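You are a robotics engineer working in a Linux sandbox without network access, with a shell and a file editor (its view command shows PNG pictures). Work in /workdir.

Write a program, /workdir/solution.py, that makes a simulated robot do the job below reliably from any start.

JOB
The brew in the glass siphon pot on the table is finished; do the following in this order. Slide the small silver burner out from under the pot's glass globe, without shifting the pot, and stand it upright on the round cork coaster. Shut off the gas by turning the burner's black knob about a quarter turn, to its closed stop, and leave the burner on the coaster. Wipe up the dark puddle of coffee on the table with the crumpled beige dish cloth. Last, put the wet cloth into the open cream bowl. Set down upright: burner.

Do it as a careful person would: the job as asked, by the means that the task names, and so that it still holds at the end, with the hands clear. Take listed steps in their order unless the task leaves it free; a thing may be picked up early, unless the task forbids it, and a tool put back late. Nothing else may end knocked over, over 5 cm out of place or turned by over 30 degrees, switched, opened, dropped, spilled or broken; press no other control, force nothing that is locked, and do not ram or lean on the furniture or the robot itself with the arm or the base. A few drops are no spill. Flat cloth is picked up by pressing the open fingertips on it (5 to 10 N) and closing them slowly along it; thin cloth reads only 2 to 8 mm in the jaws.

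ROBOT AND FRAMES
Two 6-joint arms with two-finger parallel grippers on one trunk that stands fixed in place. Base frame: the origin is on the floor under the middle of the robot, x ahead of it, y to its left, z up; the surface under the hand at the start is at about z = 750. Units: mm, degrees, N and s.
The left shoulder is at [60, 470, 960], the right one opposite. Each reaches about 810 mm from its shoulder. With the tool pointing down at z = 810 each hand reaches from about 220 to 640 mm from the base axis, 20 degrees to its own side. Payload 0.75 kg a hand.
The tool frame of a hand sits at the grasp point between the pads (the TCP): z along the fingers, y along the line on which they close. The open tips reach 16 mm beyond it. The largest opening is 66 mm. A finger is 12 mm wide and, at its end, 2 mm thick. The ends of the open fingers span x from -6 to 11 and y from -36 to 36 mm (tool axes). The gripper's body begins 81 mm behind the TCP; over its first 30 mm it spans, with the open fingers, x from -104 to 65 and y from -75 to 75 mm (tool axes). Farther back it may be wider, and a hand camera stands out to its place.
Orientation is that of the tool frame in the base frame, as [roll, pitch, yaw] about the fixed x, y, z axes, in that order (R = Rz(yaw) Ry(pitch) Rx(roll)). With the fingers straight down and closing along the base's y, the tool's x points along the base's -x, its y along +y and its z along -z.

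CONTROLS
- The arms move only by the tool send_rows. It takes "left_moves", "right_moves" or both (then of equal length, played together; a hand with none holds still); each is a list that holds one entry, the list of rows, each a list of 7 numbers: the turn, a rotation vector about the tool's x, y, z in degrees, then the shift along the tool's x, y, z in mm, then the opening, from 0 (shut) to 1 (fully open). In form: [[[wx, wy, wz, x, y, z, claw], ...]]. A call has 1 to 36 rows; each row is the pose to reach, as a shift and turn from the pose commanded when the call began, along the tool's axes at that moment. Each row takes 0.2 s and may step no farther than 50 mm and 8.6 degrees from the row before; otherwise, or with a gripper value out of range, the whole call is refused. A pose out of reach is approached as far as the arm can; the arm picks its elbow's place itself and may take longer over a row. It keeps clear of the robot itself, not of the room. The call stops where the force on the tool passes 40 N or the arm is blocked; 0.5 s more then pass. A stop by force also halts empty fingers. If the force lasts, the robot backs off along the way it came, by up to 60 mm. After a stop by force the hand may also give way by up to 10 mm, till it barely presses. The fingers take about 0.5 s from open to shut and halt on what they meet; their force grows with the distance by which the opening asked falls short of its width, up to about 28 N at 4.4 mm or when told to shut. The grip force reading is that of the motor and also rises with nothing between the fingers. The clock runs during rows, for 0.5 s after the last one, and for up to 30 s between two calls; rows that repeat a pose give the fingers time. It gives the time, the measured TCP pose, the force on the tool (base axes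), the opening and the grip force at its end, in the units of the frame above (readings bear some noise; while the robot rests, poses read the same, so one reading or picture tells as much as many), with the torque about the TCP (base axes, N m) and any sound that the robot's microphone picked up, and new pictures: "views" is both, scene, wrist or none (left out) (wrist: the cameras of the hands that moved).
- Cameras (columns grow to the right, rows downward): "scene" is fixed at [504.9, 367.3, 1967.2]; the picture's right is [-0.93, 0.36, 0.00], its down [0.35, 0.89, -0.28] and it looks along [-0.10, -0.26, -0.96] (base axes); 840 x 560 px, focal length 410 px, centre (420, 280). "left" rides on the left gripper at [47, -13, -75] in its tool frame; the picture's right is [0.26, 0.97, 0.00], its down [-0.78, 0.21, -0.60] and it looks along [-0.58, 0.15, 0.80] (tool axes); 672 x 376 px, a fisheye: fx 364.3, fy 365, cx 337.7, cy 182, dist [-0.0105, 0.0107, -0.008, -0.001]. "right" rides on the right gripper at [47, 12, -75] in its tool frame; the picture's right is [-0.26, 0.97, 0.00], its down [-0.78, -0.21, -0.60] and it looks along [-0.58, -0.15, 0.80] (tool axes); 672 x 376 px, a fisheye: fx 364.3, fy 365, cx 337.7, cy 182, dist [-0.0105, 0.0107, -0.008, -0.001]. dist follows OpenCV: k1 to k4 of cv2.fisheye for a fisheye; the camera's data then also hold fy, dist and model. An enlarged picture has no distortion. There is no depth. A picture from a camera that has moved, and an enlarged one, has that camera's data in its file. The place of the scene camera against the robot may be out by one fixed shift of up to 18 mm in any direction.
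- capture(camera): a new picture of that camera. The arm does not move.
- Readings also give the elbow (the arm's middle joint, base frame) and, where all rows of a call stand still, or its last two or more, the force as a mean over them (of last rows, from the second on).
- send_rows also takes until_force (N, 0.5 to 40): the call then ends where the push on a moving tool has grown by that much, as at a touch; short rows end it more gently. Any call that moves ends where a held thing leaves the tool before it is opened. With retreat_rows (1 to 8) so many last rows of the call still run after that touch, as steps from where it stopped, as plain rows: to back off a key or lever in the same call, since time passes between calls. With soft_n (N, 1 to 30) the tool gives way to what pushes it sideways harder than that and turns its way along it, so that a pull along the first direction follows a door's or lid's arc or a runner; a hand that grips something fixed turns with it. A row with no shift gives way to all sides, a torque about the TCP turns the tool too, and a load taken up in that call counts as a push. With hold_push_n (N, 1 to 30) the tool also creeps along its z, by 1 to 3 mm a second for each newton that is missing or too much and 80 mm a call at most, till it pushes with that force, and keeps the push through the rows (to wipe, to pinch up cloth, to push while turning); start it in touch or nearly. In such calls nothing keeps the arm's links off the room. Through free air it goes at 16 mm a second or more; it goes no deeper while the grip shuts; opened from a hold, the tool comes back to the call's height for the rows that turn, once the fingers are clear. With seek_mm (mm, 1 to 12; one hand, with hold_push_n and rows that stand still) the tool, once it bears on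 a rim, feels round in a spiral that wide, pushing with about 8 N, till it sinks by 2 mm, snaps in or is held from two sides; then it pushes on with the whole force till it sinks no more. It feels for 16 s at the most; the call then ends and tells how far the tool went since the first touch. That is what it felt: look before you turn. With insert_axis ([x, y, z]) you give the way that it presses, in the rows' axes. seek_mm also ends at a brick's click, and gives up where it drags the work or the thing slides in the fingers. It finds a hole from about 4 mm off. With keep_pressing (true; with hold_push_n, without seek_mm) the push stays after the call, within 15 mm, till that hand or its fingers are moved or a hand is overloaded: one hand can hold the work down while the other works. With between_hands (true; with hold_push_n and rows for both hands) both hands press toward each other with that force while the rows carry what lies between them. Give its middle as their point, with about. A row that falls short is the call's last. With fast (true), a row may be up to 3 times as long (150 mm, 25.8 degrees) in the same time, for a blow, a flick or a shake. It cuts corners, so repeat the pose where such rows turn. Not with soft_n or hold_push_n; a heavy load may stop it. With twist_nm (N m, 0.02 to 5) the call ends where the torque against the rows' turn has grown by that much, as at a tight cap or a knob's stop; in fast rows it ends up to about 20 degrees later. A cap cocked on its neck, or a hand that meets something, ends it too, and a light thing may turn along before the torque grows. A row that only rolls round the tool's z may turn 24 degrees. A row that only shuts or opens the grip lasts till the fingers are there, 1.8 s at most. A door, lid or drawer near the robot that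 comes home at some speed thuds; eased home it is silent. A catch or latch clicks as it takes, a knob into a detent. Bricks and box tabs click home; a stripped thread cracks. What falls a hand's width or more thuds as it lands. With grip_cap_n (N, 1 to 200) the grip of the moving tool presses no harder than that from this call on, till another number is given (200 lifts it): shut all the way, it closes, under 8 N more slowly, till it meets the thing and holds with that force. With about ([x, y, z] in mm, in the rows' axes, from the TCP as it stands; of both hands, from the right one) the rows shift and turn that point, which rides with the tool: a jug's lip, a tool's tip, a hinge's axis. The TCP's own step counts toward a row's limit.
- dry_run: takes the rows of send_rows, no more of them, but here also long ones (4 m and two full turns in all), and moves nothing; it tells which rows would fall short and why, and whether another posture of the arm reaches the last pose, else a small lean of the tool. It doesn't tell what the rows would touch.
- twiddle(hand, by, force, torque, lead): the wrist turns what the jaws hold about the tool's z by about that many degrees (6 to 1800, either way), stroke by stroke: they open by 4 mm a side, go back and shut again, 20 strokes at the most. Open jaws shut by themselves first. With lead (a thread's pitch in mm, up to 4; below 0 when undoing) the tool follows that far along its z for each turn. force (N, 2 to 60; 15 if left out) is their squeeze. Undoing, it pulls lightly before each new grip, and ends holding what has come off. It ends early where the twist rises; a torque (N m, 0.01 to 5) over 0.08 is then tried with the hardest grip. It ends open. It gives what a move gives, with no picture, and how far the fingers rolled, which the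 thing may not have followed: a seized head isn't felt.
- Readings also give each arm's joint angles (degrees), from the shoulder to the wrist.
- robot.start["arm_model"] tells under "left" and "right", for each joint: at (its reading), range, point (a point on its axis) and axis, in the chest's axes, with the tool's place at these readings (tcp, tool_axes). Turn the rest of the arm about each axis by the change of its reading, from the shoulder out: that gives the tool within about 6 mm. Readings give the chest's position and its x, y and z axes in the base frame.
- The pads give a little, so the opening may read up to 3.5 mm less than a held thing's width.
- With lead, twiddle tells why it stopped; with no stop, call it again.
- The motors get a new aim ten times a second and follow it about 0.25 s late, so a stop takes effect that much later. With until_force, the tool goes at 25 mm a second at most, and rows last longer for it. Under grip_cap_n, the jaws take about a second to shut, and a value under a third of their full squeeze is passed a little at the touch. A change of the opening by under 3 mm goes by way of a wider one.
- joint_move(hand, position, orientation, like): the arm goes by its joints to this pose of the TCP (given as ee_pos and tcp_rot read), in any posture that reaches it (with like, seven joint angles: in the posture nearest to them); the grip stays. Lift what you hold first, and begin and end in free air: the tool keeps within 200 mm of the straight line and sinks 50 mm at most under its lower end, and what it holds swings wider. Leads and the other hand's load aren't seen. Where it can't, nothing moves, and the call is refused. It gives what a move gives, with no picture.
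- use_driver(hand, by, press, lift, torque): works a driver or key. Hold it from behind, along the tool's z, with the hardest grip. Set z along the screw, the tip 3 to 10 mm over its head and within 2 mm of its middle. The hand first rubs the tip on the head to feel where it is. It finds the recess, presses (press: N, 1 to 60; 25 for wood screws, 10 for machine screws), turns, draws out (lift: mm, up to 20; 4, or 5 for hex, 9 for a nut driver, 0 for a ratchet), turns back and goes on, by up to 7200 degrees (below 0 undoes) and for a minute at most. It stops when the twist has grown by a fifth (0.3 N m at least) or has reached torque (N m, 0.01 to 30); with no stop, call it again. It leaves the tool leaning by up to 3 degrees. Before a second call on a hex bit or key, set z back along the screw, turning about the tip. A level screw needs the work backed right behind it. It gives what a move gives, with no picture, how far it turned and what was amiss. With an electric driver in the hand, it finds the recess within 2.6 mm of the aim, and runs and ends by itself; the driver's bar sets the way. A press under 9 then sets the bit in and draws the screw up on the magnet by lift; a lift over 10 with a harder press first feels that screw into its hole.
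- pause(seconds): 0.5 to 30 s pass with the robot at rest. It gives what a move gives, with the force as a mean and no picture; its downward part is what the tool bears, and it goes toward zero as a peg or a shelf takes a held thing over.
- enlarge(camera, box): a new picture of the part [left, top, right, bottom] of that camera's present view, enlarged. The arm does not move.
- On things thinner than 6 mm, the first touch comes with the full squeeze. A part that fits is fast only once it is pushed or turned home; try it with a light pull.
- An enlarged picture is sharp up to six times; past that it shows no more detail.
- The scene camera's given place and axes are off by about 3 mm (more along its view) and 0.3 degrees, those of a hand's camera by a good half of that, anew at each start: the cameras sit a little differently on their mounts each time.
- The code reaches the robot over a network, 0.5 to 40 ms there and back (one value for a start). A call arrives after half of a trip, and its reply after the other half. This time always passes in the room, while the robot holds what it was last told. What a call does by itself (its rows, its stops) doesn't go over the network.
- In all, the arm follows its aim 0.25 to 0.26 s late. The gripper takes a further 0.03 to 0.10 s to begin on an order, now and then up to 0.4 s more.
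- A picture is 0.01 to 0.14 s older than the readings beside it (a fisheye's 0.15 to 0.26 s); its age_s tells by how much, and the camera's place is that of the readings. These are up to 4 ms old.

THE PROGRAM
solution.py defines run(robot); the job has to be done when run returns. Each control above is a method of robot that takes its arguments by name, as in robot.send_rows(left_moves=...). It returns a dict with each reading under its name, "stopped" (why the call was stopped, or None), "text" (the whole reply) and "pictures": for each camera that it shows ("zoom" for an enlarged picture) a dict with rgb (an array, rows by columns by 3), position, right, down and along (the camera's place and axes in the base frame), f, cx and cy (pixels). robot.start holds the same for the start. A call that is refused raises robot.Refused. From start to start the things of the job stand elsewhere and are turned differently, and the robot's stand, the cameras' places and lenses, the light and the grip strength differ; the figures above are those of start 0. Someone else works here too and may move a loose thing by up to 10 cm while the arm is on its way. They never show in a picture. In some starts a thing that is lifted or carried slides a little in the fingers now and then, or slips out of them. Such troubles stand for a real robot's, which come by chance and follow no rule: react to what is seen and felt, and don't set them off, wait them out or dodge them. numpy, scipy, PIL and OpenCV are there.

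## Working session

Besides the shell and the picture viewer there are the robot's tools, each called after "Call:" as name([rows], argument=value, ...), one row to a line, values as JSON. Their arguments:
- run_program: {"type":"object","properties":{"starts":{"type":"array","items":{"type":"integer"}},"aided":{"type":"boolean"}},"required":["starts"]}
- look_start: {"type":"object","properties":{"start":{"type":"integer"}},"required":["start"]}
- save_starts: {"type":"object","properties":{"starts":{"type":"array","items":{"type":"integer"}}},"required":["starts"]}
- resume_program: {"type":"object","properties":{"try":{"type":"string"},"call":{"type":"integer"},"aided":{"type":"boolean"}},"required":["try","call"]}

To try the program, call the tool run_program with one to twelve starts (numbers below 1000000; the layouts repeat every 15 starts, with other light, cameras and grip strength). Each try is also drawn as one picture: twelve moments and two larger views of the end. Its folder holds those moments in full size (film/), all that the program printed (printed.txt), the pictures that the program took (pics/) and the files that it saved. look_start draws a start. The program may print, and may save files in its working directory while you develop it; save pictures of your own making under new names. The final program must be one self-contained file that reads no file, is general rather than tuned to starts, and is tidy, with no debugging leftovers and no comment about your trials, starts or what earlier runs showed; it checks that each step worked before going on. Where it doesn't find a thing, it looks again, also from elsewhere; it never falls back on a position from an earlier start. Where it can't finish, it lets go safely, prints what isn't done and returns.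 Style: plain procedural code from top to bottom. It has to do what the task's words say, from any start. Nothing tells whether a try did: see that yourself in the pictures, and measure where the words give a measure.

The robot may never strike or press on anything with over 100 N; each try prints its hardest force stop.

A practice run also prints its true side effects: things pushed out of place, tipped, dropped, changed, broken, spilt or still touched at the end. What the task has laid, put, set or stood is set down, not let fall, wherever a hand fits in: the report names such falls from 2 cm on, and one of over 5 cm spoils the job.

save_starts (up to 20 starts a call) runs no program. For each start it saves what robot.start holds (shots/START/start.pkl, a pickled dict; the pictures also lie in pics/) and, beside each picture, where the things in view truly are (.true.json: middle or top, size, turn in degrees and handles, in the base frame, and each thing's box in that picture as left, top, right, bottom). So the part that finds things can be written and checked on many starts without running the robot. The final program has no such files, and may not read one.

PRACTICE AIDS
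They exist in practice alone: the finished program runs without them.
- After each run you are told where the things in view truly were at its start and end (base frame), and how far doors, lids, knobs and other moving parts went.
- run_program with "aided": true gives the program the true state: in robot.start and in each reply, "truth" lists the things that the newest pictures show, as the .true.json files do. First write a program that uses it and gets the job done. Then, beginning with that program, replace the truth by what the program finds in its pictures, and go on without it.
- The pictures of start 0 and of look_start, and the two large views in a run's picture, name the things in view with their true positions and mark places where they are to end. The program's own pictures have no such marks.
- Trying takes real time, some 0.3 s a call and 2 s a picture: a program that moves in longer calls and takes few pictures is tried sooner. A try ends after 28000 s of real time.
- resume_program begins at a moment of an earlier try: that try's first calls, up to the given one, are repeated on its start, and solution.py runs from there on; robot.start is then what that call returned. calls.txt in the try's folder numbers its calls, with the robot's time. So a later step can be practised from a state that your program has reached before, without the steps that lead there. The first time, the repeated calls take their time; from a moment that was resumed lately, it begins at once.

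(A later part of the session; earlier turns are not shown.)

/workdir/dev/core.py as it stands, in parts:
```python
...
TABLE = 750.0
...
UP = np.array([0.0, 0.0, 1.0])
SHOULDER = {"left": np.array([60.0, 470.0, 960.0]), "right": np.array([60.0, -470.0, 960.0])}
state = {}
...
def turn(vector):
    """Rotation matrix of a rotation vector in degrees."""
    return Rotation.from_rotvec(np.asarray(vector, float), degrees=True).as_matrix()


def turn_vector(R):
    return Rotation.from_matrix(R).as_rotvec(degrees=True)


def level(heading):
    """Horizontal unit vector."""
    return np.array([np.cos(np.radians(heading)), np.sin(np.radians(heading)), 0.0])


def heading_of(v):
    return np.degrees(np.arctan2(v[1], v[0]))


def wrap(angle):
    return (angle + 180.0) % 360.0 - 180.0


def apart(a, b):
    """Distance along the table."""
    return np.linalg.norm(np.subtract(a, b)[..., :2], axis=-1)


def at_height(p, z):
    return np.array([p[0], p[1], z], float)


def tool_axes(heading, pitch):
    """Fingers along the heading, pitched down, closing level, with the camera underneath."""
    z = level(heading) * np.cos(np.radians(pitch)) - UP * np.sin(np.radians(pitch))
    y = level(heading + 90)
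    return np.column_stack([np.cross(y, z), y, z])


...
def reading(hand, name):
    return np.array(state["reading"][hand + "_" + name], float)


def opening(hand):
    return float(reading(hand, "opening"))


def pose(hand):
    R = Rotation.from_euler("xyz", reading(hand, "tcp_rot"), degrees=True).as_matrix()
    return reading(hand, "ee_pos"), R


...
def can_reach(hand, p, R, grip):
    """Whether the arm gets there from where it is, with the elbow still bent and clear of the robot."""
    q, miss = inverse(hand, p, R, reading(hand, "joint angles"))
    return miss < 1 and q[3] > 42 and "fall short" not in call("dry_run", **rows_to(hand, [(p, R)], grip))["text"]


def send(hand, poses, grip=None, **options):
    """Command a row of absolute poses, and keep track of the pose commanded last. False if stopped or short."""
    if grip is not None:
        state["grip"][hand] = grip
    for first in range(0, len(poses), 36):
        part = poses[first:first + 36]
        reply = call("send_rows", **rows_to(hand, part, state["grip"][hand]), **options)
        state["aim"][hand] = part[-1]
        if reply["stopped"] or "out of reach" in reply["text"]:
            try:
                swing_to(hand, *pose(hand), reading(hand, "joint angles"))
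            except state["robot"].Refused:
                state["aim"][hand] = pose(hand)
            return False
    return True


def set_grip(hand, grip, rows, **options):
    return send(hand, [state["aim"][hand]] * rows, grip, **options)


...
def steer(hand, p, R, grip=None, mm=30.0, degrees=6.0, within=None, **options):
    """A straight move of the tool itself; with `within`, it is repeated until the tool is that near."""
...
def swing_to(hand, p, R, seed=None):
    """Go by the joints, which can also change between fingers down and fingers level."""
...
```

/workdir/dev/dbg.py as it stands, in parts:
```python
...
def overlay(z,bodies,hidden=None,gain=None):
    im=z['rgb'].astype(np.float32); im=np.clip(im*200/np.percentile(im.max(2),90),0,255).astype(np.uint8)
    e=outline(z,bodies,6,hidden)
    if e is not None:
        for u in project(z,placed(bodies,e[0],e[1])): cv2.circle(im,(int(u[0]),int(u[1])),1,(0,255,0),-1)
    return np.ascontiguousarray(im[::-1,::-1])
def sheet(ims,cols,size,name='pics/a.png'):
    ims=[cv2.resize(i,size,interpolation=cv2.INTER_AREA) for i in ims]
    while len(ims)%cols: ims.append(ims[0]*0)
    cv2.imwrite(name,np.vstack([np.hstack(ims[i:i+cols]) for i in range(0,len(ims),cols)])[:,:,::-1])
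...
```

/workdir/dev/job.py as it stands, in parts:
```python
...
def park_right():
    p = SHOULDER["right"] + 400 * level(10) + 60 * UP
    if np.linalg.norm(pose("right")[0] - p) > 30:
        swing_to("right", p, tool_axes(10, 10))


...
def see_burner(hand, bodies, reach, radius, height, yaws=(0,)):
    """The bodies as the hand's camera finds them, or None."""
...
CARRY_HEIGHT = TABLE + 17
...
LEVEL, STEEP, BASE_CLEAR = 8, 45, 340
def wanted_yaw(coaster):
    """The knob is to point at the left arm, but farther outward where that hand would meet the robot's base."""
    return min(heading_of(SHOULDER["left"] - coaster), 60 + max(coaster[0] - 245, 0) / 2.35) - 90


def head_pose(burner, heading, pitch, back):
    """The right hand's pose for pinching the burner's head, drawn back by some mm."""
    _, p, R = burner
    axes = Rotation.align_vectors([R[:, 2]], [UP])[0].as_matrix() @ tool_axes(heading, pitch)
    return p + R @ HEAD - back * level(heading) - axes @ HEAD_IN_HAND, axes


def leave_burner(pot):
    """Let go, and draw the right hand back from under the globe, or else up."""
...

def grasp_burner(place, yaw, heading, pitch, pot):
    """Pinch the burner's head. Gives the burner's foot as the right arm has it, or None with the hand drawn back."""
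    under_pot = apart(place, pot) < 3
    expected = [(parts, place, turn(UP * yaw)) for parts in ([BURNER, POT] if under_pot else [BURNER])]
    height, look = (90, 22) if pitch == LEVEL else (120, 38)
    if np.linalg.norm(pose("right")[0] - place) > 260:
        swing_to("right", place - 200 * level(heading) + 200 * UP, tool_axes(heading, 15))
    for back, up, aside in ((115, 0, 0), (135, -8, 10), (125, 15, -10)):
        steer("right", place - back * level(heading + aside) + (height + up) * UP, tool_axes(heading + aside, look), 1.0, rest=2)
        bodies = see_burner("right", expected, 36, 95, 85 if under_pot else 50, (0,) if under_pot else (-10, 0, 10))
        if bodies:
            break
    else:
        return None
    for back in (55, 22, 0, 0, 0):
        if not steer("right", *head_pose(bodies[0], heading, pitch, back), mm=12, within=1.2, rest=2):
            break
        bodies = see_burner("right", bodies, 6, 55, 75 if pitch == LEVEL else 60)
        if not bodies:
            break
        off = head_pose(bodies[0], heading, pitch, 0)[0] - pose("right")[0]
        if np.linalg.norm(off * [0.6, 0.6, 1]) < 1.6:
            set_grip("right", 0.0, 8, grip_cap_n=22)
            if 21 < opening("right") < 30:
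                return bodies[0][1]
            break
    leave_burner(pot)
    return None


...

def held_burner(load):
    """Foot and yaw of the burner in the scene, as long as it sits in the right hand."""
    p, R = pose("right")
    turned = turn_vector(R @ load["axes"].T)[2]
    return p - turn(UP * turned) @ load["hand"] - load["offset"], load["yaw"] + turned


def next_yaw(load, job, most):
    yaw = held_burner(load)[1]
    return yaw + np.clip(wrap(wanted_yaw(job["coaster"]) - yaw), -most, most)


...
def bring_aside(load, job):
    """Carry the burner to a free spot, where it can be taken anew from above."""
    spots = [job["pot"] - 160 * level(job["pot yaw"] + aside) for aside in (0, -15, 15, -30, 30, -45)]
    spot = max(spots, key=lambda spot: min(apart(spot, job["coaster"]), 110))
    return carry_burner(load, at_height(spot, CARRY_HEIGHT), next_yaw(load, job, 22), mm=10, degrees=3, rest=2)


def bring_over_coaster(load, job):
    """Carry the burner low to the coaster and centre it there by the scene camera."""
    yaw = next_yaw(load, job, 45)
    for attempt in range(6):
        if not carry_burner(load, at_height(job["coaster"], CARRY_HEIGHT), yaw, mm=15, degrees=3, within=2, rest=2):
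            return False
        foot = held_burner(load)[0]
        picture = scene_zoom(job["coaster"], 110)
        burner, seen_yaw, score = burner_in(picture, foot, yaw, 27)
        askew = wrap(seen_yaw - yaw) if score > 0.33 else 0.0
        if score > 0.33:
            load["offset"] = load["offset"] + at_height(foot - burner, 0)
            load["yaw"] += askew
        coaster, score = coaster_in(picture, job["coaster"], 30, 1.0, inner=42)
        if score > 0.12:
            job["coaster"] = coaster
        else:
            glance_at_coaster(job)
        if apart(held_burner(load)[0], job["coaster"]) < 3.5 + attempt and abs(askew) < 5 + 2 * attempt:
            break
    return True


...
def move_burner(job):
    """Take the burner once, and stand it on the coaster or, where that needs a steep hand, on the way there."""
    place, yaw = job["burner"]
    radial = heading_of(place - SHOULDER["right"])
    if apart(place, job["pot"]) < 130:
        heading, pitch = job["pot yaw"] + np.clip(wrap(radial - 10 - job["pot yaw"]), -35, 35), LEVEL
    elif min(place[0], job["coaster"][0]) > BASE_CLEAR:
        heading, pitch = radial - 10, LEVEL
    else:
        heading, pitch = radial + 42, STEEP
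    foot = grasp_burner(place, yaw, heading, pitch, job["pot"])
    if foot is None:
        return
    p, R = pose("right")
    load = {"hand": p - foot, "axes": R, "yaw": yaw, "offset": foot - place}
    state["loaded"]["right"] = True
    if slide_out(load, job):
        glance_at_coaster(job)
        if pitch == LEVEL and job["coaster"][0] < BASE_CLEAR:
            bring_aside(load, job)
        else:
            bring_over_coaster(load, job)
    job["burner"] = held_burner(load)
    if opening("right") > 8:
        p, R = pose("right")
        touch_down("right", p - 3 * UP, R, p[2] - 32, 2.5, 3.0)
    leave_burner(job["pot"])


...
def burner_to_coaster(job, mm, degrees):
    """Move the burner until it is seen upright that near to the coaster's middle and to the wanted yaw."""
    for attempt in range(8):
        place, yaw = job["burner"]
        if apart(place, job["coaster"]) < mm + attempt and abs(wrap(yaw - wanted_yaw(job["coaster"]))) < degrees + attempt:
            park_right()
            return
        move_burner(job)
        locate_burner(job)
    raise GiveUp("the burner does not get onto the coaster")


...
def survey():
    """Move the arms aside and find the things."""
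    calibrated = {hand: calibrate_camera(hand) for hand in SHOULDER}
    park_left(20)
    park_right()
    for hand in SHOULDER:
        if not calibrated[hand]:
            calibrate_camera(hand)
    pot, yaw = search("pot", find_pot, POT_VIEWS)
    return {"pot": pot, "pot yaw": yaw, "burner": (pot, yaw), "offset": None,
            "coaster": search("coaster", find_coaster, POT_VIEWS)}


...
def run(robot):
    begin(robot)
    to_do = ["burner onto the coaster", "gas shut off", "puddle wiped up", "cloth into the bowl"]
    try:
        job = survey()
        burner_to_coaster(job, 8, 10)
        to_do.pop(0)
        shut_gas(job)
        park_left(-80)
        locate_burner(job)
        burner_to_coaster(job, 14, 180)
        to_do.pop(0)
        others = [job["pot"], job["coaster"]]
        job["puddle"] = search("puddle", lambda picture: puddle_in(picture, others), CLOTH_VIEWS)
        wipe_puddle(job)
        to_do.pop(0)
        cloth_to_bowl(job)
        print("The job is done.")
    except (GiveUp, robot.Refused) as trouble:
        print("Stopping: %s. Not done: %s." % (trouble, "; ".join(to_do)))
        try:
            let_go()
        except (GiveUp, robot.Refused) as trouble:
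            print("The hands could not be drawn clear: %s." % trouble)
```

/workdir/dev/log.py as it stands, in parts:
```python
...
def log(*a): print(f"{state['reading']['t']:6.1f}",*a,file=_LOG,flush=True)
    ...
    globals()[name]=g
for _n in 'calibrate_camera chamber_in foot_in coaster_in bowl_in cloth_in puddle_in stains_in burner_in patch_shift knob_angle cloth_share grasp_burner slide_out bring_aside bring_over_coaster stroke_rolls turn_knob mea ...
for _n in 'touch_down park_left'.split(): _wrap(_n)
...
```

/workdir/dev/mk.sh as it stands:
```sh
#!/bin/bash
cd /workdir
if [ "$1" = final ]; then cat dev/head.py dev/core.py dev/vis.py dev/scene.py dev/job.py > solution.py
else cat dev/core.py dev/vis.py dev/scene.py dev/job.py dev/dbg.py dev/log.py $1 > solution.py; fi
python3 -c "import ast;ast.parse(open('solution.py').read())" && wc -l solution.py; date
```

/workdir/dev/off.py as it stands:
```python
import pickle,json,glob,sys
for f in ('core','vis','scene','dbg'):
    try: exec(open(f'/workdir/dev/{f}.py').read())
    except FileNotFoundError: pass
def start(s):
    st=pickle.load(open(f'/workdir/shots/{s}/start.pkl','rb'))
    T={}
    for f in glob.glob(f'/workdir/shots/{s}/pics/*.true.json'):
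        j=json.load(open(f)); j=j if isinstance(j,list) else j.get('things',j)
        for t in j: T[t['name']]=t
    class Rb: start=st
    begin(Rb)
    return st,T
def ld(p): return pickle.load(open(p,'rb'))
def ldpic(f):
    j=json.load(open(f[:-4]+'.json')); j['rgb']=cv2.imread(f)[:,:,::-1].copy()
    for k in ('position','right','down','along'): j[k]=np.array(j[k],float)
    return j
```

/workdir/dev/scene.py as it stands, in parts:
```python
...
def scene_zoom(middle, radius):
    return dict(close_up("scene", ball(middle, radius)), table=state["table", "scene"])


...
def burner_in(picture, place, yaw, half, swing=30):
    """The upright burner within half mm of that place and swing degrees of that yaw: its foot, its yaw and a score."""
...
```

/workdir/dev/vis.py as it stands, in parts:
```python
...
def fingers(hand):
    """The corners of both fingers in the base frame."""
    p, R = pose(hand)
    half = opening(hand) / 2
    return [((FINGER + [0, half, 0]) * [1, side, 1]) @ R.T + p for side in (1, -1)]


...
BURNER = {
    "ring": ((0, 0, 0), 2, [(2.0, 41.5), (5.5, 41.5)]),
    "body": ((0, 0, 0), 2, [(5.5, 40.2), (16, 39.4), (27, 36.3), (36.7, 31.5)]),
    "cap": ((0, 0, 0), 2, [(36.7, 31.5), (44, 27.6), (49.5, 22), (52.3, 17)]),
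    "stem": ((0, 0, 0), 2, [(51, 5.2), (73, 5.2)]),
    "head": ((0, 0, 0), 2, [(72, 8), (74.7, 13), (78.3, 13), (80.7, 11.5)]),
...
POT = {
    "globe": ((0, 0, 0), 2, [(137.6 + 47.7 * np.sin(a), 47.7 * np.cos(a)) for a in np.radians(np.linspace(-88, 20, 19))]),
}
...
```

```bash
cd /workdir; python3 - <<'E'
import re
c=open('dev/core.py').read()
c=c.replace('''            try:
                swing_to(hand, *pose(hand), reading(hand, "joint angles"))
            except state["robot"].Refused:
                state["aim"][hand] = pose(hand)
            return False
    return True
''','''            aim_anew(hand)
            return False
    return True


def aim_anew(hand):
    """Command the present pose outright, since rows that fall short leave the commanded pose unknown."""
    try:
        swing_to(hand, *pose(hand), reading(hand, "joint angles"))
    except state["robot"].Refused:
        state["aim"][hand] = pose(hand)
''')
open('dev/core.py','w').write(c)
j=open('dev/job.py').read()
a=j.index('def grasp_burner'); b=j.index('def held_burner')
j=j[:a]+'''def grasp_burner(job, heading, pitch):
    """Pinch the burner's head. Gives the burner's foot as the right arm has it, or None with the hand drawn back."""
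    place, yaw = job["burner"]
    under_pot = apart(place, job["pot"]) < 3
    expected = [(parts, place, turn(UP * yaw)) for parts in ([BURNER, POT] if under_pot else [BURNER])]
    height, look = (90, 22) if pitch == LEVEL else (120, 38)
    if np.linalg.norm(pose("right")[0] - place) > 260:
        swing_to("right", place - 200 * level(heading) + 200 * UP, tool_axes(heading, 15))
    else:
        aim_anew("right")
    for back, up, aside in ((115, 0, 0), (135, -8, 10), (125, 15, -10)):
        steer("right", place - back * level(heading + aside) + (height + up) * UP, tool_axes(heading + aside, look), 1.0, rest=2)
        bodies = see_burner("right", expected, 36, 95, 85 if under_pot else 50, (0,) if under_pot else (-10, 0, 10))
        if bodies:
            break
    else:
        return None
    if not under_pot:
        place = at_height(bodies[0][1], place[2])
        place, yaw, score = burner_in(scene_zoom(place, 130), place, turn_vector(bodies[0][2])[2], 48, 12)
        if score > 0.4:
            job["burner"] = place, yaw
    for back in (55, 22, 0, 0, 0):
        if not steer("right", *head_pose(bodies[0], heading, pitch, back), mm=12, within=1.2, rest=2):
            break
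        bodies = see_burner("right", bodies, 6, 55, 75 if pitch == LEVEL else 60)
        if not bodies:
            break
        off = head_pose(bodies[0], heading, pitch, 0)[0] - pose("right")[0]
        if np.linalg.norm(off * [0.6, 0.6, 1]) < 1.6:
            set_grip("right", 0.0, 8, grip_cap_n=22)
            if 21 < opening("right") < 30:
                return bodies[0][1]
            break
    leave_burner(job["pot"])
    return None


def holding_pose(load, foot, yaw):
    """The right hand's pose that has the held burner's foot at a place in the scene."""
    Q = turn(UP * (yaw - load["yaw"]))
    return foot + load["offset"] + Q @ load["hand"], Q @ load["axes"]


def carry_burner(load, foot, yaw, **options):
    """False if the move was stopped, or if the burner has left the fingers."""
    return steer("right", *holding_pose(load, foot, yaw), **options) and opening("right") > 8


'''+j[b:]
j=j.replace('''    spots = [job["pot"] - 160 * level(job["pot yaw"] + aside) for aside in (0, -15, 15, -30, 30, -45)]
    spot = max(spots, key=lambda spot: min(apart(spot, job["coaster"]), 110))''','''    spots = [job["pot"] - 152 * level(job["pot yaw"] + aside) for aside in (25, 40, 10, -5, -20, -35)]
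    spot = max(spots, key=lambda spot: min(apart(spot, job["coaster"]), 100))''')
a=j.index('def bring_over_coaster'); b=j.index('        foot = held_burner(load)[0]\n        picture = scene_zoom(job["coaster"], 110)')
j=j[:a]+'''def room_needed(load, coaster, yaw):
    """How far beyond the coaster's middle the burner has to stand for the hands to clear the robot's base."""
    for out in range(4 if coaster[0] < 250 else 0, 20, 3):
        if can_reach("right", *holding_pose(load, at_height(coaster, TABLE - 8) + [out - 4, 0, 0], yaw), 0.65):
            break
    return np.array([out, 0.0, 0.0])


def bring_over_coaster(load, job):
    """Carry the burner low to the coaster and centre it there by the scene camera."""
    yaw = next_yaw(load, job, 45)
    for attempt in range(6):
        job["room"] = room_needed(load, job["coaster"], yaw)
        if not carry_burner(load, at_height(job["coaster"] + job["room"], CARRY_HEIGHT), yaw, mm=15, degrees=3, within=2, rest=2):
            return False
'''+j[b:]
j=j.replace('''if apart(held_burner(load)[0], job["coaster"]) < 3.5 + attempt''','''if apart(held_burner(load)[0], job["coaster"] + job["room"]) < 3.5 + attempt''')
j=j.replace('''    place, yaw = job["burner"]
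    radial = heading_of(place - SHOULDER["right"])''','''    place = job["burner"][0]
    radial = heading_of(place - SHOULDER["right"])''')
j=j.replace('''        heading, pitch = radial + 42, STEEP
    foot = grasp_burner(place, yaw, heading, pitch, job["pot"])
    if foot is None:
        return
    p, R = pose("right")
''','''        heading, pitch = radial + np.interp(job["coaster"][0], [240, 290], [56, 42]), STEEP
    foot = grasp_burner(job, heading, pitch)
    if foot is None:
        return
    (p, R), (place, yaw) = pose("right"), job["burner"]
''')
j=j.replace('''    for attempt in range(8):
        place, yaw = job["burner"]
        if apart(place, job["coaster"]) < mm + attempt and abs(wrap(yaw - wanted_yaw(job["coaster"]))) < degrees + attempt:
            park_right()
            return
''','''    for _ in range(9):
        place, yaw = job["burner"]
        off = min(apart(place, [job["coaster"], job["coaster"] + job["room"]]))
        if off < mm and abs(wrap(yaw - wanted_yaw(job["coaster"]))) < degrees:
            park_right()
            return
        if off < 22:
            mm, degrees = min(mm + 5, 22), degrees + 4
''')
j=j.replace('''"burner": (pot, yaw), "offset": None,''','''"burner": (pot, yaw), "room": np.zeros(3), "offset": None,''')
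j=j.replace("burner_to_coaster(job, 8, 10)","burner_to_coaster(job, 9, 10)")
open('dev/job.py','w').write(j)
l=open('dev/log.py').read()
l=l.replace("bring_aside bring_over_coaster","bring_aside room_needed bring_over_coaster")
open('dev/log.py','w').write(l)
E
dev/mk.sh
```

```text
1485 solution.py
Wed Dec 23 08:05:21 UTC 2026
```

Call:
run_program(starts=[11,26,4,12])

```text
start 11: the program ran to its end; ended at 299 s after 199 calls; force stops 0; side effects: none; picture: runs/021_start11/film.png
truly, at the start (base frame, mm): butane burner middle [530.0, 30.0, 792.0], turned -180.0 degrees; coaster middle [221.0, -117.0, 753.0], turned -28.0 degrees; gas knob middle [530.0, 67.0, 789.0], turned to 90.0 degrees (shut 0.0, open 120.0); beige dish cloth middle [496.0, 389.0, 761.0], its own corners [[521.0, 366.0, 753.0], [459.0, 255.0, 754.0], [369.0, 473.0, 754.0], [605.0, 488.0, 755.0]], 68% lying open; cream waste bowl middle [272.0, 542.0, 784.0], turned 65.0 degrees; glass brewing chamber middle [530.0, 30.0, 979.0], turned 180.0 degrees; paper towel middle [421.0, -233.0, 753.0], its own corners [[538.0, -204.0, 752.0], [342.0, -155.0, 760.0], [311.0, -265.0, 751.0], [514.0, -315.0, 751.0]], 93% lying open; bamboo stirring paddle middle [477.0, -246.0, 772.0], turned 142.0 degrees; black chamber stand middle [438.0, -264.0, 786.0], turned -180.0 degrees; igniter button middle [530.0, -3.0, 795.0], slid to -0.0 (shut 0.0, open 4.0); glass siphon pot middle [554.0, 30.0, 850.0], turned 180.0 degrees; black coffee scoop middle [370.0, -330.0, 756.0], turned 142.0 degrees; smoked plastic grounds cup middle [259.0, -321.0, 778.0], turned 172.0 degrees
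truly, at the end (base frame, mm): butane burner middle [223.0, -119.0, 798.0], turned 148.0 degrees; coaster middle [220.0, -119.0, 753.0], turned -30.0 degrees; beige dish cloth middle [272.0, 539.0, 790.0], its own corners [[294.0, 547.0, 760.0], [256.0, 527.0, 760.0], [236.0, 558.0, 768.0], [303.0, 557.0, 764.0]], 17% lying open; cream waste bowl middle [272.0, 542.0, 784.0], turned 65.0 degrees; black chamber stand middle [438.0, -264.0, 786.0], turned -180.0 degrees; black coffee scoop middle [370.0, -330.0, 756.0], turned 142.0 degrees; bamboo stirring paddle middle [477.0, -246.0, 772.0], turned 142.0 degrees; paper towel middle [421.0, -233.0, 753.0], its own corners [[538.0, -204.0, 752.0], [342.0, -155.0, 760.0], [311.0, -265.0, 751.0], [514.0, -315.0, 751.0]], 93% lying open; smoked plastic grounds cup middle [259.0, -321.0, 778.0], turned 172.0 degrees; glass brewing chamber middle [530.0, 30.0, 979.0], turned 180.0 degrees
truly, parts that move: gas knob turns from 0 (shut) to 120 (open) degrees: 90 at the start, -0 to 90 on the way, -0 at the end; igniter button slides from 0 (shut) to 4 (open) mm: -0 at the start, -0 to -0 on the way, -0 at the end
The job is done.

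start 26: the program ran to its end; ended at 252 s after 180 calls; force stops 0; side effects: none; picture: runs/021_start26/film.png
truly, at the start (base frame, mm): butane burner middle [530.0, 30.0, 792.0], turned -180.0 degrees; coaster middle [221.0, -117.0, 753.0], turned -28.0 degrees; gas knob middle [530.0, 67.0, 789.0], turned to 90.0 degrees (shut 0.0, open 120.0); beige dish cloth middle [496.0, 389.0, 761.0], its own corners [[521.0, 366.0, 753.0], [459.0, 255.0, 754.0], [369.0, 473.0, 754.0], [605.0, 488.0, 755.0]], 68% lying open; cream waste bowl middle [272.0, 542.0, 784.0], turned 65.0 degrees; glass brewing chamber middle [530.0, 30.0, 979.0], turned 180.0 degrees; igniter button middle [530.0, -3.0, 795.0], slid to -0.0 (shut 0.0, open 4.0); glass siphon pot middle [554.0, 30.0, 850.0], turned 180.0 degrees; paper towel middle [421.0, -233.0, 753.0], its own corners [[538.0, -204.0, 752.0], [342.0, -155.0, 760.0], [311.0, -265.0, 751.0], [514.0, -315.0, 751.0]], 93% lying open; bamboo stirring paddle middle [477.0, -246.0, 772.0], turned 142.0 degrees; black chamber stand middle [438.0, -264.0, 786.0], turned -180.0 degrees; black coffee scoop middle [370.0, -330.0, 756.0], turned 142.0 degrees; smoked plastic grounds cup middle [259.0, -321.0, 778.0], turned 172.0 degrees
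truly, at the end (base frame, mm): butane burner middle [224.0, -105.0, 798.0], turned 142.0 degrees; coaster middle [222.0, -114.0, 753.0], turned -29.0 degrees; gas knob middle [247.0, -76.0, 795.0], turned to 90.0 degrees (shut 0.0, open 120.0); beige dish cloth middle [496.0, 389.0, 761.0], its own corners [[521.0, 366.0, 753.0], [459.0, 255.0, 754.0], [369.0, 473.0, 754.0], [605.0, 488.0, 755.0]], 68% lying open; cream waste bowl middle [272.0, 542.0, 784.0], turned 65.0 degrees; igniter button middle [203.0, -131.0, 801.0], slid to -0.0 (shut 0.0, open 4.0); paper towel middle [421.0, -233.0, 753.0], its own corners [[538.0, -204.0, 752.0], [342.0, -155.0, 760.0], [311.0, -265.0, 751.0], [514.0, -315.0, 751.0]], 93% lying open; smoked plastic grounds cup middle [259.0, -321.0, 778.0], turned 172.0 degrees; black chamber stand middle [438.0, -264.0, 786.0], turned -180.0 degrees; black coffee scoop middle [370.0, -330.0, 756.0], turned 142.0 degrees; bamboo stirring paddle middle [477.0, -246.0, 772.0], turned 142.0 degrees; glass brewing chamber middle [530.0, 30.0, 979.0], turned 180.0 degrees; glass siphon pot middle [554.0, 30.0, 850.0], turned 180.0 degrees; mug middle [550.0, 750.0, 797.0], turned -160.0 degrees; teaspoon middle [490.0, 880.0, 757.0], turned -10.0 degrees
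truly, parts that move: gas knob turns from 0 (shut) to 120 (open) degrees: 90 at the start, 90 to 90 on the way, 90 at the end; igniter button slides from 0 (shut) to 4 (open) mm: -0 at the start, -0 to -0 on the way, -0 at the end
Stopping: the right arm cannot reach [ 265. -131.  926.]. Not done: burner onto the coaster; gas shut off; puddle wiped up; cloth into the bowl.

start 4: the program ran to its end; ended at 119 s after 55 calls; force stops 0; side effects: siphon was pushed out of place; picture: runs/021_start4/film.png
truly, at the start (base frame, mm): butane burner middle [530.0, 80.0, 792.0], turned -180.0 degrees; coaster middle [312.0, 4.0, 753.0], turned -138.0 degrees; beige dish cloth middle [496.0, 439.0, 761.0], its own corners [[521.0, 416.0, 753.0], [459.0, 305.0, 754.0], [369.0, 523.0, 754.0], [605.0, 538.0, 755.0]], 68% lying open; cream waste bowl middle [358.0, 684.0, 784.0], turned 120.0 degrees; glass brewing chamber middle [530.0, 80.0, 979.0], turned 180.0 degrees; paper towel middle [421.0, -183.0, 753.0], its own corners [[538.0, -154.0, 752.0], [342.0, -105.0, 760.0], [311.0, -215.0, 751.0], [514.0, -265.0, 751.0]], 93% lying open; smoked plastic grounds cup middle [259.0, -271.0, 778.0], turned 172.0 degrees; black chamber stand middle [438.0, -214.0, 786.0], turned -180.0 degrees; igniter button middle [530.0, 47.0, 795.0], slid to -0.0 (shut 0.0, open 4.0); bamboo stirring paddle middle [477.0, -196.0, 772.0], turned 142.0 degrees; glass siphon pot middle [554.0, 80.0, 850.0], turned 180.0 degrees; black coffee scoop middle [370.0, -280.0, 756.0], turned 142.0 degrees
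truly, at the end (base frame, mm): butane burner middle [559.0, -19.0, 792.0], turned 180.0 degrees; coaster middle [312.0, 4.0, 753.0], turned -138.0 degrees; beige dish cloth middle [496.0, 439.0, 761.0], its own corners [[521.0, 416.0, 753.0], [459.0, 305.0, 754.0], [369.0, 523.0, 754.0], [605.0, 538.0, 755.0]], 68% lying open; cream waste bowl middle [358.0, 684.0, 784.0], turned 120.0 degrees; black coffee scoop middle [370.0, -280.0, 756.0], turned 142.0 degrees; black chamber stand middle [438.0, -214.0, 786.0], turned -180.0 degrees; bamboo stirring paddle middle [477.0, -196.0, 772.0], turned 142.0 degrees; smoked plastic grounds cup middle [259.0, -271.0, 778.0], turned 172.0 degrees; paper towel middle [421.0, -183.0, 753.0], its own corners [[538.0, -154.0, 752.0], [342.0, -105.0, 760.0], [311.0, -215.0, 751.0], [514.0, -265.0, 751.0]], 93% lying open; mug middle [550.0, 800.0, 797.0], turned -160.0 degrees; igniter button middle [559.0, -52.0, 795.0], slid to -0.0 (shut 0.0, open 4.0)
truly, parts that move: igniter button slides from 0 (shut) to 4 (open) mm: -0 at the start, -0 to -0 on the way, -0 at the end; gas knob turns from 0 (shut) to 120 (open) degrees: 90 at the start, 90 to 90 on the way, 90 at the end
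Stopping: the burner is not seen upright. Not done: burner onto the coaster; gas shut off; puddle wiped up; cloth into the bowl.

start 12: the program ran to its end; ended at 364 s after 231 calls; force stops 0; side effects: none; picture: runs/021_start12/film.png
truly, at the start (base frame, mm): butane burner middle [530.0, 30.0, 792.0], turned 180.0 degrees; coaster middle [236.0, -112.0, 753.0], turned 73.0 degrees; gas knob middle [530.0, 67.0, 789.0], turned to 90.0 degrees (shut 0.0, open 120.0); beige dish cloth middle [496.0, 388.0, 761.0], its own corners [[522.0, 366.0, 753.0], [460.0, 255.0, 754.0], [369.0, 473.0, 754.0], [605.0, 487.0, 755.0]], 68% lying open; cream waste bowl middle [358.0, 599.0, 784.0], turned 66.0 degrees; glass brewing chamber middle [530.0, 30.0, 979.0], turned 180.0 degrees; glass siphon pot middle [554.0, 30.0, 850.0], turned 180.0 degrees; paper towel middle [421.0, -234.0, 753.0], its own corners [[538.0, -204.0, 752.0], [342.0, -155.0, 760.0], [310.0, -265.0, 751.0], [514.0, -315.0, 751.0]], 93% lying open; bamboo stirring paddle middle [477.0, -246.0, 772.0], turned 142.0 degrees; igniter button middle [530.0, -3.0, 795.0], slid to -0.0 (shut 0.0, open 4.0); black chamber stand middle [438.0, -264.0, 786.0], turned 180.0 degrees; black coffee scoop middle [370.0, -330.0, 756.0], turned 142.0 degrees; smoked plastic grounds cup middle [259.0, -321.0, 778.0], turned 172.0 degrees
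truly, at the end (base frame, mm): butane burner middle [240.0, -115.0, 798.0], turned 146.0 degrees; coaster middle [239.0, -117.0, 753.0], turned 73.0 degrees; gas knob middle [261.0, -84.0, 795.0], turned to 0.0 degrees (shut 0.0, open 120.0); beige dish cloth middle [359.0, 615.0, 794.0], its own corners [[346.0, 614.0, 760.0], [335.0, 621.0, 761.0], [258.0, 593.0, 808.0], [363.0, 610.0, 766.0]], 22% lying open; cream waste bowl middle [357.0, 601.0, 784.0], turned 66.0 degrees; black chamber stand middle [438.0, -264.0, 786.0], turned 180.0 degrees; black coffee scoop middle [370.0, -330.0, 756.0], turned 142.0 degrees; bamboo stirring paddle middle [477.0, -246.0, 772.0], turned 142.0 degrees; paper towel middle [421.0, -234.0, 753.0], its own corners [[538.0, -204.0, 752.0], [342.0, -155.0, 760.0], [310.0, -265.0, 751.0], [514.0, -315.0, 751.0]], 93% lying open; smoked plastic grounds cup middle [259.0, -321.0, 778.0], turned 172.0 degrees; glass brewing chamber middle [530.0, 30.0, 979.0], turned 180.0 degrees
truly, parts that move: gas knob turns from 0 (shut) to 120 (open) degrees: 90 at the start, -0 to 90 on the way, 0 at the end; igniter button slides from 0 (shut) to 4 (open) mm: -0 at the start, -0 to -0 on the way, -0 at the end
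The job is done.
```

```bash
cd /workdir; grep -v "pic " runs/021_start4/log.txt | cut -c1-190
```

```text
   0.0 calibrate_camera  -> True 
   0.0 calibrate_camera  -> True 
   2.4   swing l [ 361.  579. 1060.] q [-20.  -7.  98.   0.  89.  -0.]
   2.4 park_left (20) -> None 
   5.8   swing r [ 454. -401. 1020.] q [ 10. -11. 148.  -0. -34.   0.]
   5.8 park_left (20) -> None 
   5.8 chamber_in  -> ([536.  73. 750.] 0.33) 
   5.8 foot_in  -> ([534.8  75.4 750. ] 1.00 2.25) 
   5.8 park_left (20) -> None 
   5.8 coaster_in  -> ([318.  -1. 756.] 0.71) 
   5.8 coaster_in  -> ([316.   0. 756.] 0.75) 
   8.4   swing r [373. -42. 950.] q [ 63.  19. 121.  43. -40. -28.]
  10.6   steer r [442.   8. 840.] err [-0.3 -1.3 -0.6] F [ -9. -13.   6.] op 66.0 j5 -32 L [ 0.  -0.3  0.2  0. ] 
  10.6 match 1 reach 36 q 0.67 [534.4  76.7 753.9] [-0.  -1.3  0.3] moved [-0.4  1.3  3.9]
  14.4   steer r [482.  40. 832.] err [-0.5  0.7 -0.5] F [-10. -12.   9.] op 66.0 j5 -46 L [ 0.  -0.2  0.1  0. ] 
  14.4 match 2 reach 6 q 0.61 [533.6  76.9 754.2] [-0.7 -1.4 -0.5] moved [-0.8  0.2  0.2]
  17.2   steer r [508.  60. 832.] err [-0.2 -0.3 -0.4] F [-12. -15.   7.] op 66.0 j5 -40 L [ 0.  -0.4  0.2  0. ] 
  17.2 match 3 reach 6 q 0.64 [534.   77.  753.8] [-0.6 -2.1 -0.2] moved [ 0.4  0.1 -0.3]
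  22.7   steer r [525.  73. 832.] err [ 0.6 -0.1  1. ] F [-2. -3. -5.] op 66.0 j5 -37 L [-0.2 -0.1  0.1 -0.2] 
  22.7 match 4 reach 6 q 0.60 [531.7  76.6 753.9] [-0.5 -0.4 -5.5] moved [-2.4 -0.3  0.1]
  27.7   grip r 0.00 op 24.8 18.9 [525.6  74.2 834.1]
  27.7 grasp_burner  -> [531.7  76.6 753.9] [5.4s]
  29.0   steer r [522.  74. 836.] err [ 1.9 -2.  -0.6] F [ 18.  22. -11.] op 24.8 j5 -38 L [-0.2 -0.1  0.1 -0.3] 
  30.8   steer r [510.  74. 838.] err [ 6.1 -4.8  0.5] F [ 20.  19. -17.] op 25.0 j5 -39 L [-0.3 -0.1  0.1 -0.1] 
  32.9   steer r [496.  74. 840.] err [ 4.9 -3.5  0.6] F [ 18.  17. -16.] op 24.8 j5 -40 L [-0.2 -0.1  0.1  0. ] 
  34.8   steer r [482.  73. 845.] err [-2.6  1.8 -1.7] F [ 15.  18. -17.] op 24.4 j5 -42 L [-0.4 -0.1  0.1  0. ] 
  37.0   steer r [466.  73. 849.] err [-8.9  3.7 -8.5] F [ 11.  17. -18.] op 22.8 j5 -43 L [-0.6 -0.1  0.1 -0.3] 
  39.8   steer r [426.  72. 851.] err [-1.5  2.9  6.1] F [  9.  19. -15.] op 21.2 j5 -48 L [-0.3 -0.1  0.1 -0.1] 
  39.8 slide_out  -> True 
  39.8 coaster_in  -> ([314.   6. 756.] 0.18) 
  43.3   steer r [411. -25. 851.] err [0.5 0.1 0.1] F [  6.  13. -16.] op 21.2 j5 -60 L [-0.4 -0.1  0.1 -0. ] 
  43.3 bring_aside  -> True 
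  44.6   steer r [411. -25. 848.] err [0.9 0.5 0.6] F [ -6. -10.   8.] op 21.2 j5 -60 L [-0.4 -0.1  0.1 -0. ] 
  46.0   steer r [411. -25. 846.] err [ 0.5 -0.6 -2.3] F [0. 1. 5.] op 21.2 j5 -61 L [-0.4 -0.1  0.1 -0. ] 
  47.1   steer r [411. -25. 843.] err [ 0.4 -1.  -1. ] F [2. 3. 4.] op 21.2 j5 -61 L [-0.4 -0.1  0.1 -0. ] 
  48.2   steer r [411. -25. 841.] err [1.4 0.4 1.7] F [ -6. -11.   8.] op 21.2 j5 -61 L [-0.4 -0.1  0.1 -0. ] 
  49.5   steer r [411. -25. 838.] err [0.7 0.6 3.8] F [3. 6. 4.] op 21.2 j5 -62 L [-0.4 -0.1  0.1 -0. ] 
  49.5 touch_down (right [411.3 -25.2 848.2] R[-29.   92.9  25.1] 819.20) -> 842.00 
  52.1   grip r 0.65 op 43.2 0.1 [412.2 -25.  841.9]
  53.8   steer r [402. -32. 882.] err [-1.7  0.8 -3.1] F [  6.  10. -12.] op 43.2 j5 -60 L [-0.8 -0.1  0.1 -0.1] 
  55.3   steer r [361. -60. 952.] err [-0.7 -0.7  1.4] F [ 7. 13. -9.] op 66.0 j5 -43 L [-0.5 -0.1  0.1 -0.2] 
  55.3 burner_in  -> ([458.6 -26.7 750. ] -15.83 0.13) 
  57.9   swing r [ 454. -401. 1020.] q [ 10. -11. 148.   1. -35.  -1.]
  57.9 burner_in  -> ([480.6 -50.2 750. ] -2.33 0.50) [18.0s]
  57.9 coaster_in  -> ([486.6 -55.2 756. ] 0.04) 
  78.6   swing r [ 470. -250.  950.] q [  4.  25. 109. -96. -74.  48.]
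  80.5   steer r [ 474. -165.  870.] err [-0.4  1.8  1.4] F [-13.  -6.   3.] op 66.0 j5 -50 L [-0.5 -0.2  0.3 -0.2] 
  80.5 match 5 reach 36 q 0.70 [466.8 -41.8 751.7] [ 0.2 -0.2 -1.6] moved [-13.8   8.4   1.7]
  80.5 burner_in  -> ([480.8 -50.3 750. ] -1.58 0.50) 
  88.0   steer r [ 463. -102.  834.] err [-0.3 -0.9 -0.1] F [ 8.  6. -9.] op 66.0 j5 -42 L [-0.5  0.   0.1 -0.3] 
  88.0 match 6 reach 6 q 0.29 [465.4 -45.2 757.7] [-1.8  5.4  0. ] moved [-1.4 -3.5  6. ]
  88.0 match 7 reach 16 q 0.33 [458.4 -38.7 767.2] [-1.4  5.6  1.9] moved [-8.4  3.  15.5]
  91.2   grip r 1.00 op 66.0 0.0 [ 462.7 -103.2  834.8]
  92.9   steer r [ 462. -115.  875.] err [-0.7  1.4  2.2] F [15. 10. -7.] op 66.0 j5 -45 L [-0.4  0.   0.1 -0.1] 
  94.8   steer r [ 459. -165.  945.] err [-0.2 -1.3  0.3] F [16.  6. -9.] op 66.0 j5 -66 L [-0.4  0.   0.1  0.1] 
  94.8 grasp_burner  -> None [4.0s]
  94.8 burner_in  -> ([507.8 -17.8 750. ] -28.58 0.09) 
  98.1   swing r [ 454. -401. 1020.] q [ 10. -11. 148.   0. -35.  -0.]
  98.1 burner_in  -> ([564.3 -23.3 750. ] -0.08 0.36) [18.2s]
 117.7   grip l 1.00 op 66.0 0.0 [ 360.9  579.  1055.3]
 119.0   grip r 1.00 op 66.0 0.1 [ 453.7 -400.  1009. ]
```

View /workdir/runs/021_start4/film.png

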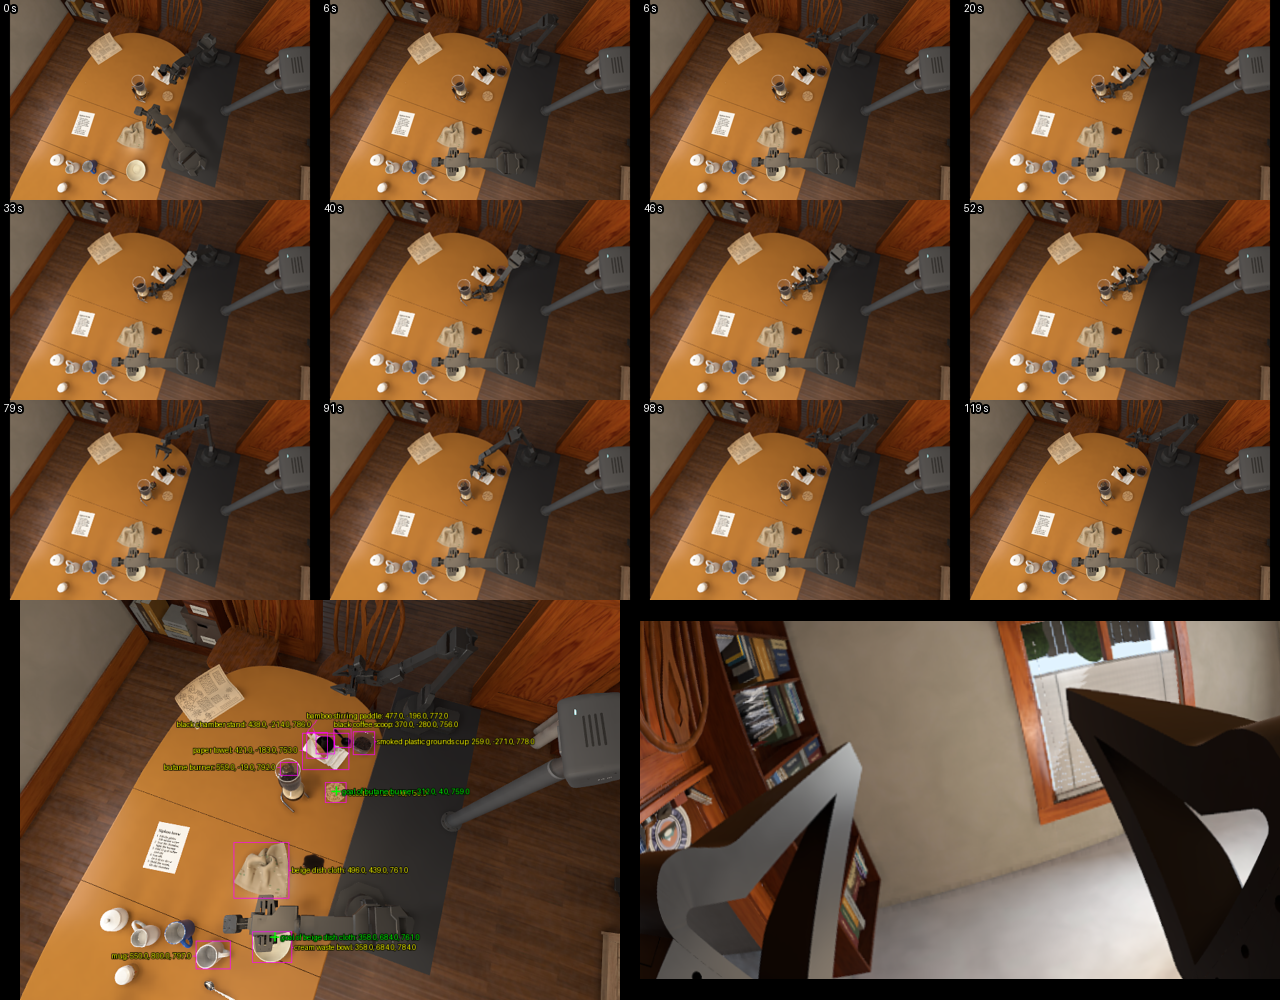

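```bash
cd /workdir; ls runs/021_start4/film runs/021_start4/pics | head -60; python3 - <<'E'
exec(open('/workdir/dev/off.py').read())
import glob
fs=sorted(glob.glob('runs/021_start4/film/*.png'))
ims=[]
for f in fs[2:10]:
    im=cv2.imread(f)[:,:,::-1]; ims.append(cv2.resize(im[160:310,330:480],(450,450),interpolation=cv2.INTER_CUBIC))
print(cv2.imread(fs[0]).shape)
sheet(ims,4,(400,400),'pics/a.png')
ims=[]
for k in (1,2,3,4):
    d=ld(f'runs/021_start4/see{k}.pkl'); ims.append(overlay(d['z'],d['b'],d['hid']))
sheet(ims,2,(700,520),'pics/b.png')
E
```

```text
runs/021_start4/film:
00_0s.png
01_6s.png
02_6s.png
03_20s.png
04_33s.png
05_40s.png
06_46s.png
07_52s.png
08_79s.png
09_91s.png
10_98s.png
11_119s.png

runs/021_start4/pics:
000_left.json
000_left.png
000_right.json
000_right.png
000_scene.json
000_scene.png
001_zoom.json
001_zoom.png
002_zoom.json
002_zoom.png
006_scene.json
006_scene.png
007_zoom.json
007_zoom.png
008_scene.json
008_scene.png
009_zoom.json
009_zoom.png
012_zoom.json
012_zoom.png
015_zoom.json
015_zoom.png
017_zoom.json
017_zoom.png
022_zoom.json
022_zoom.png
033_scene.json
033_scene.png
045_zoom.json
045_zoom.png
048_zoom.json
048_zoom.png
052_zoom.json
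052_zoom.png
053_zoom.json
053_zoom.png
058_zoom.json
058_zoom.png
063_zoom.json
063_zoom.png
066_zoom.json
066_zoom.png
(400, 640, 3)
```

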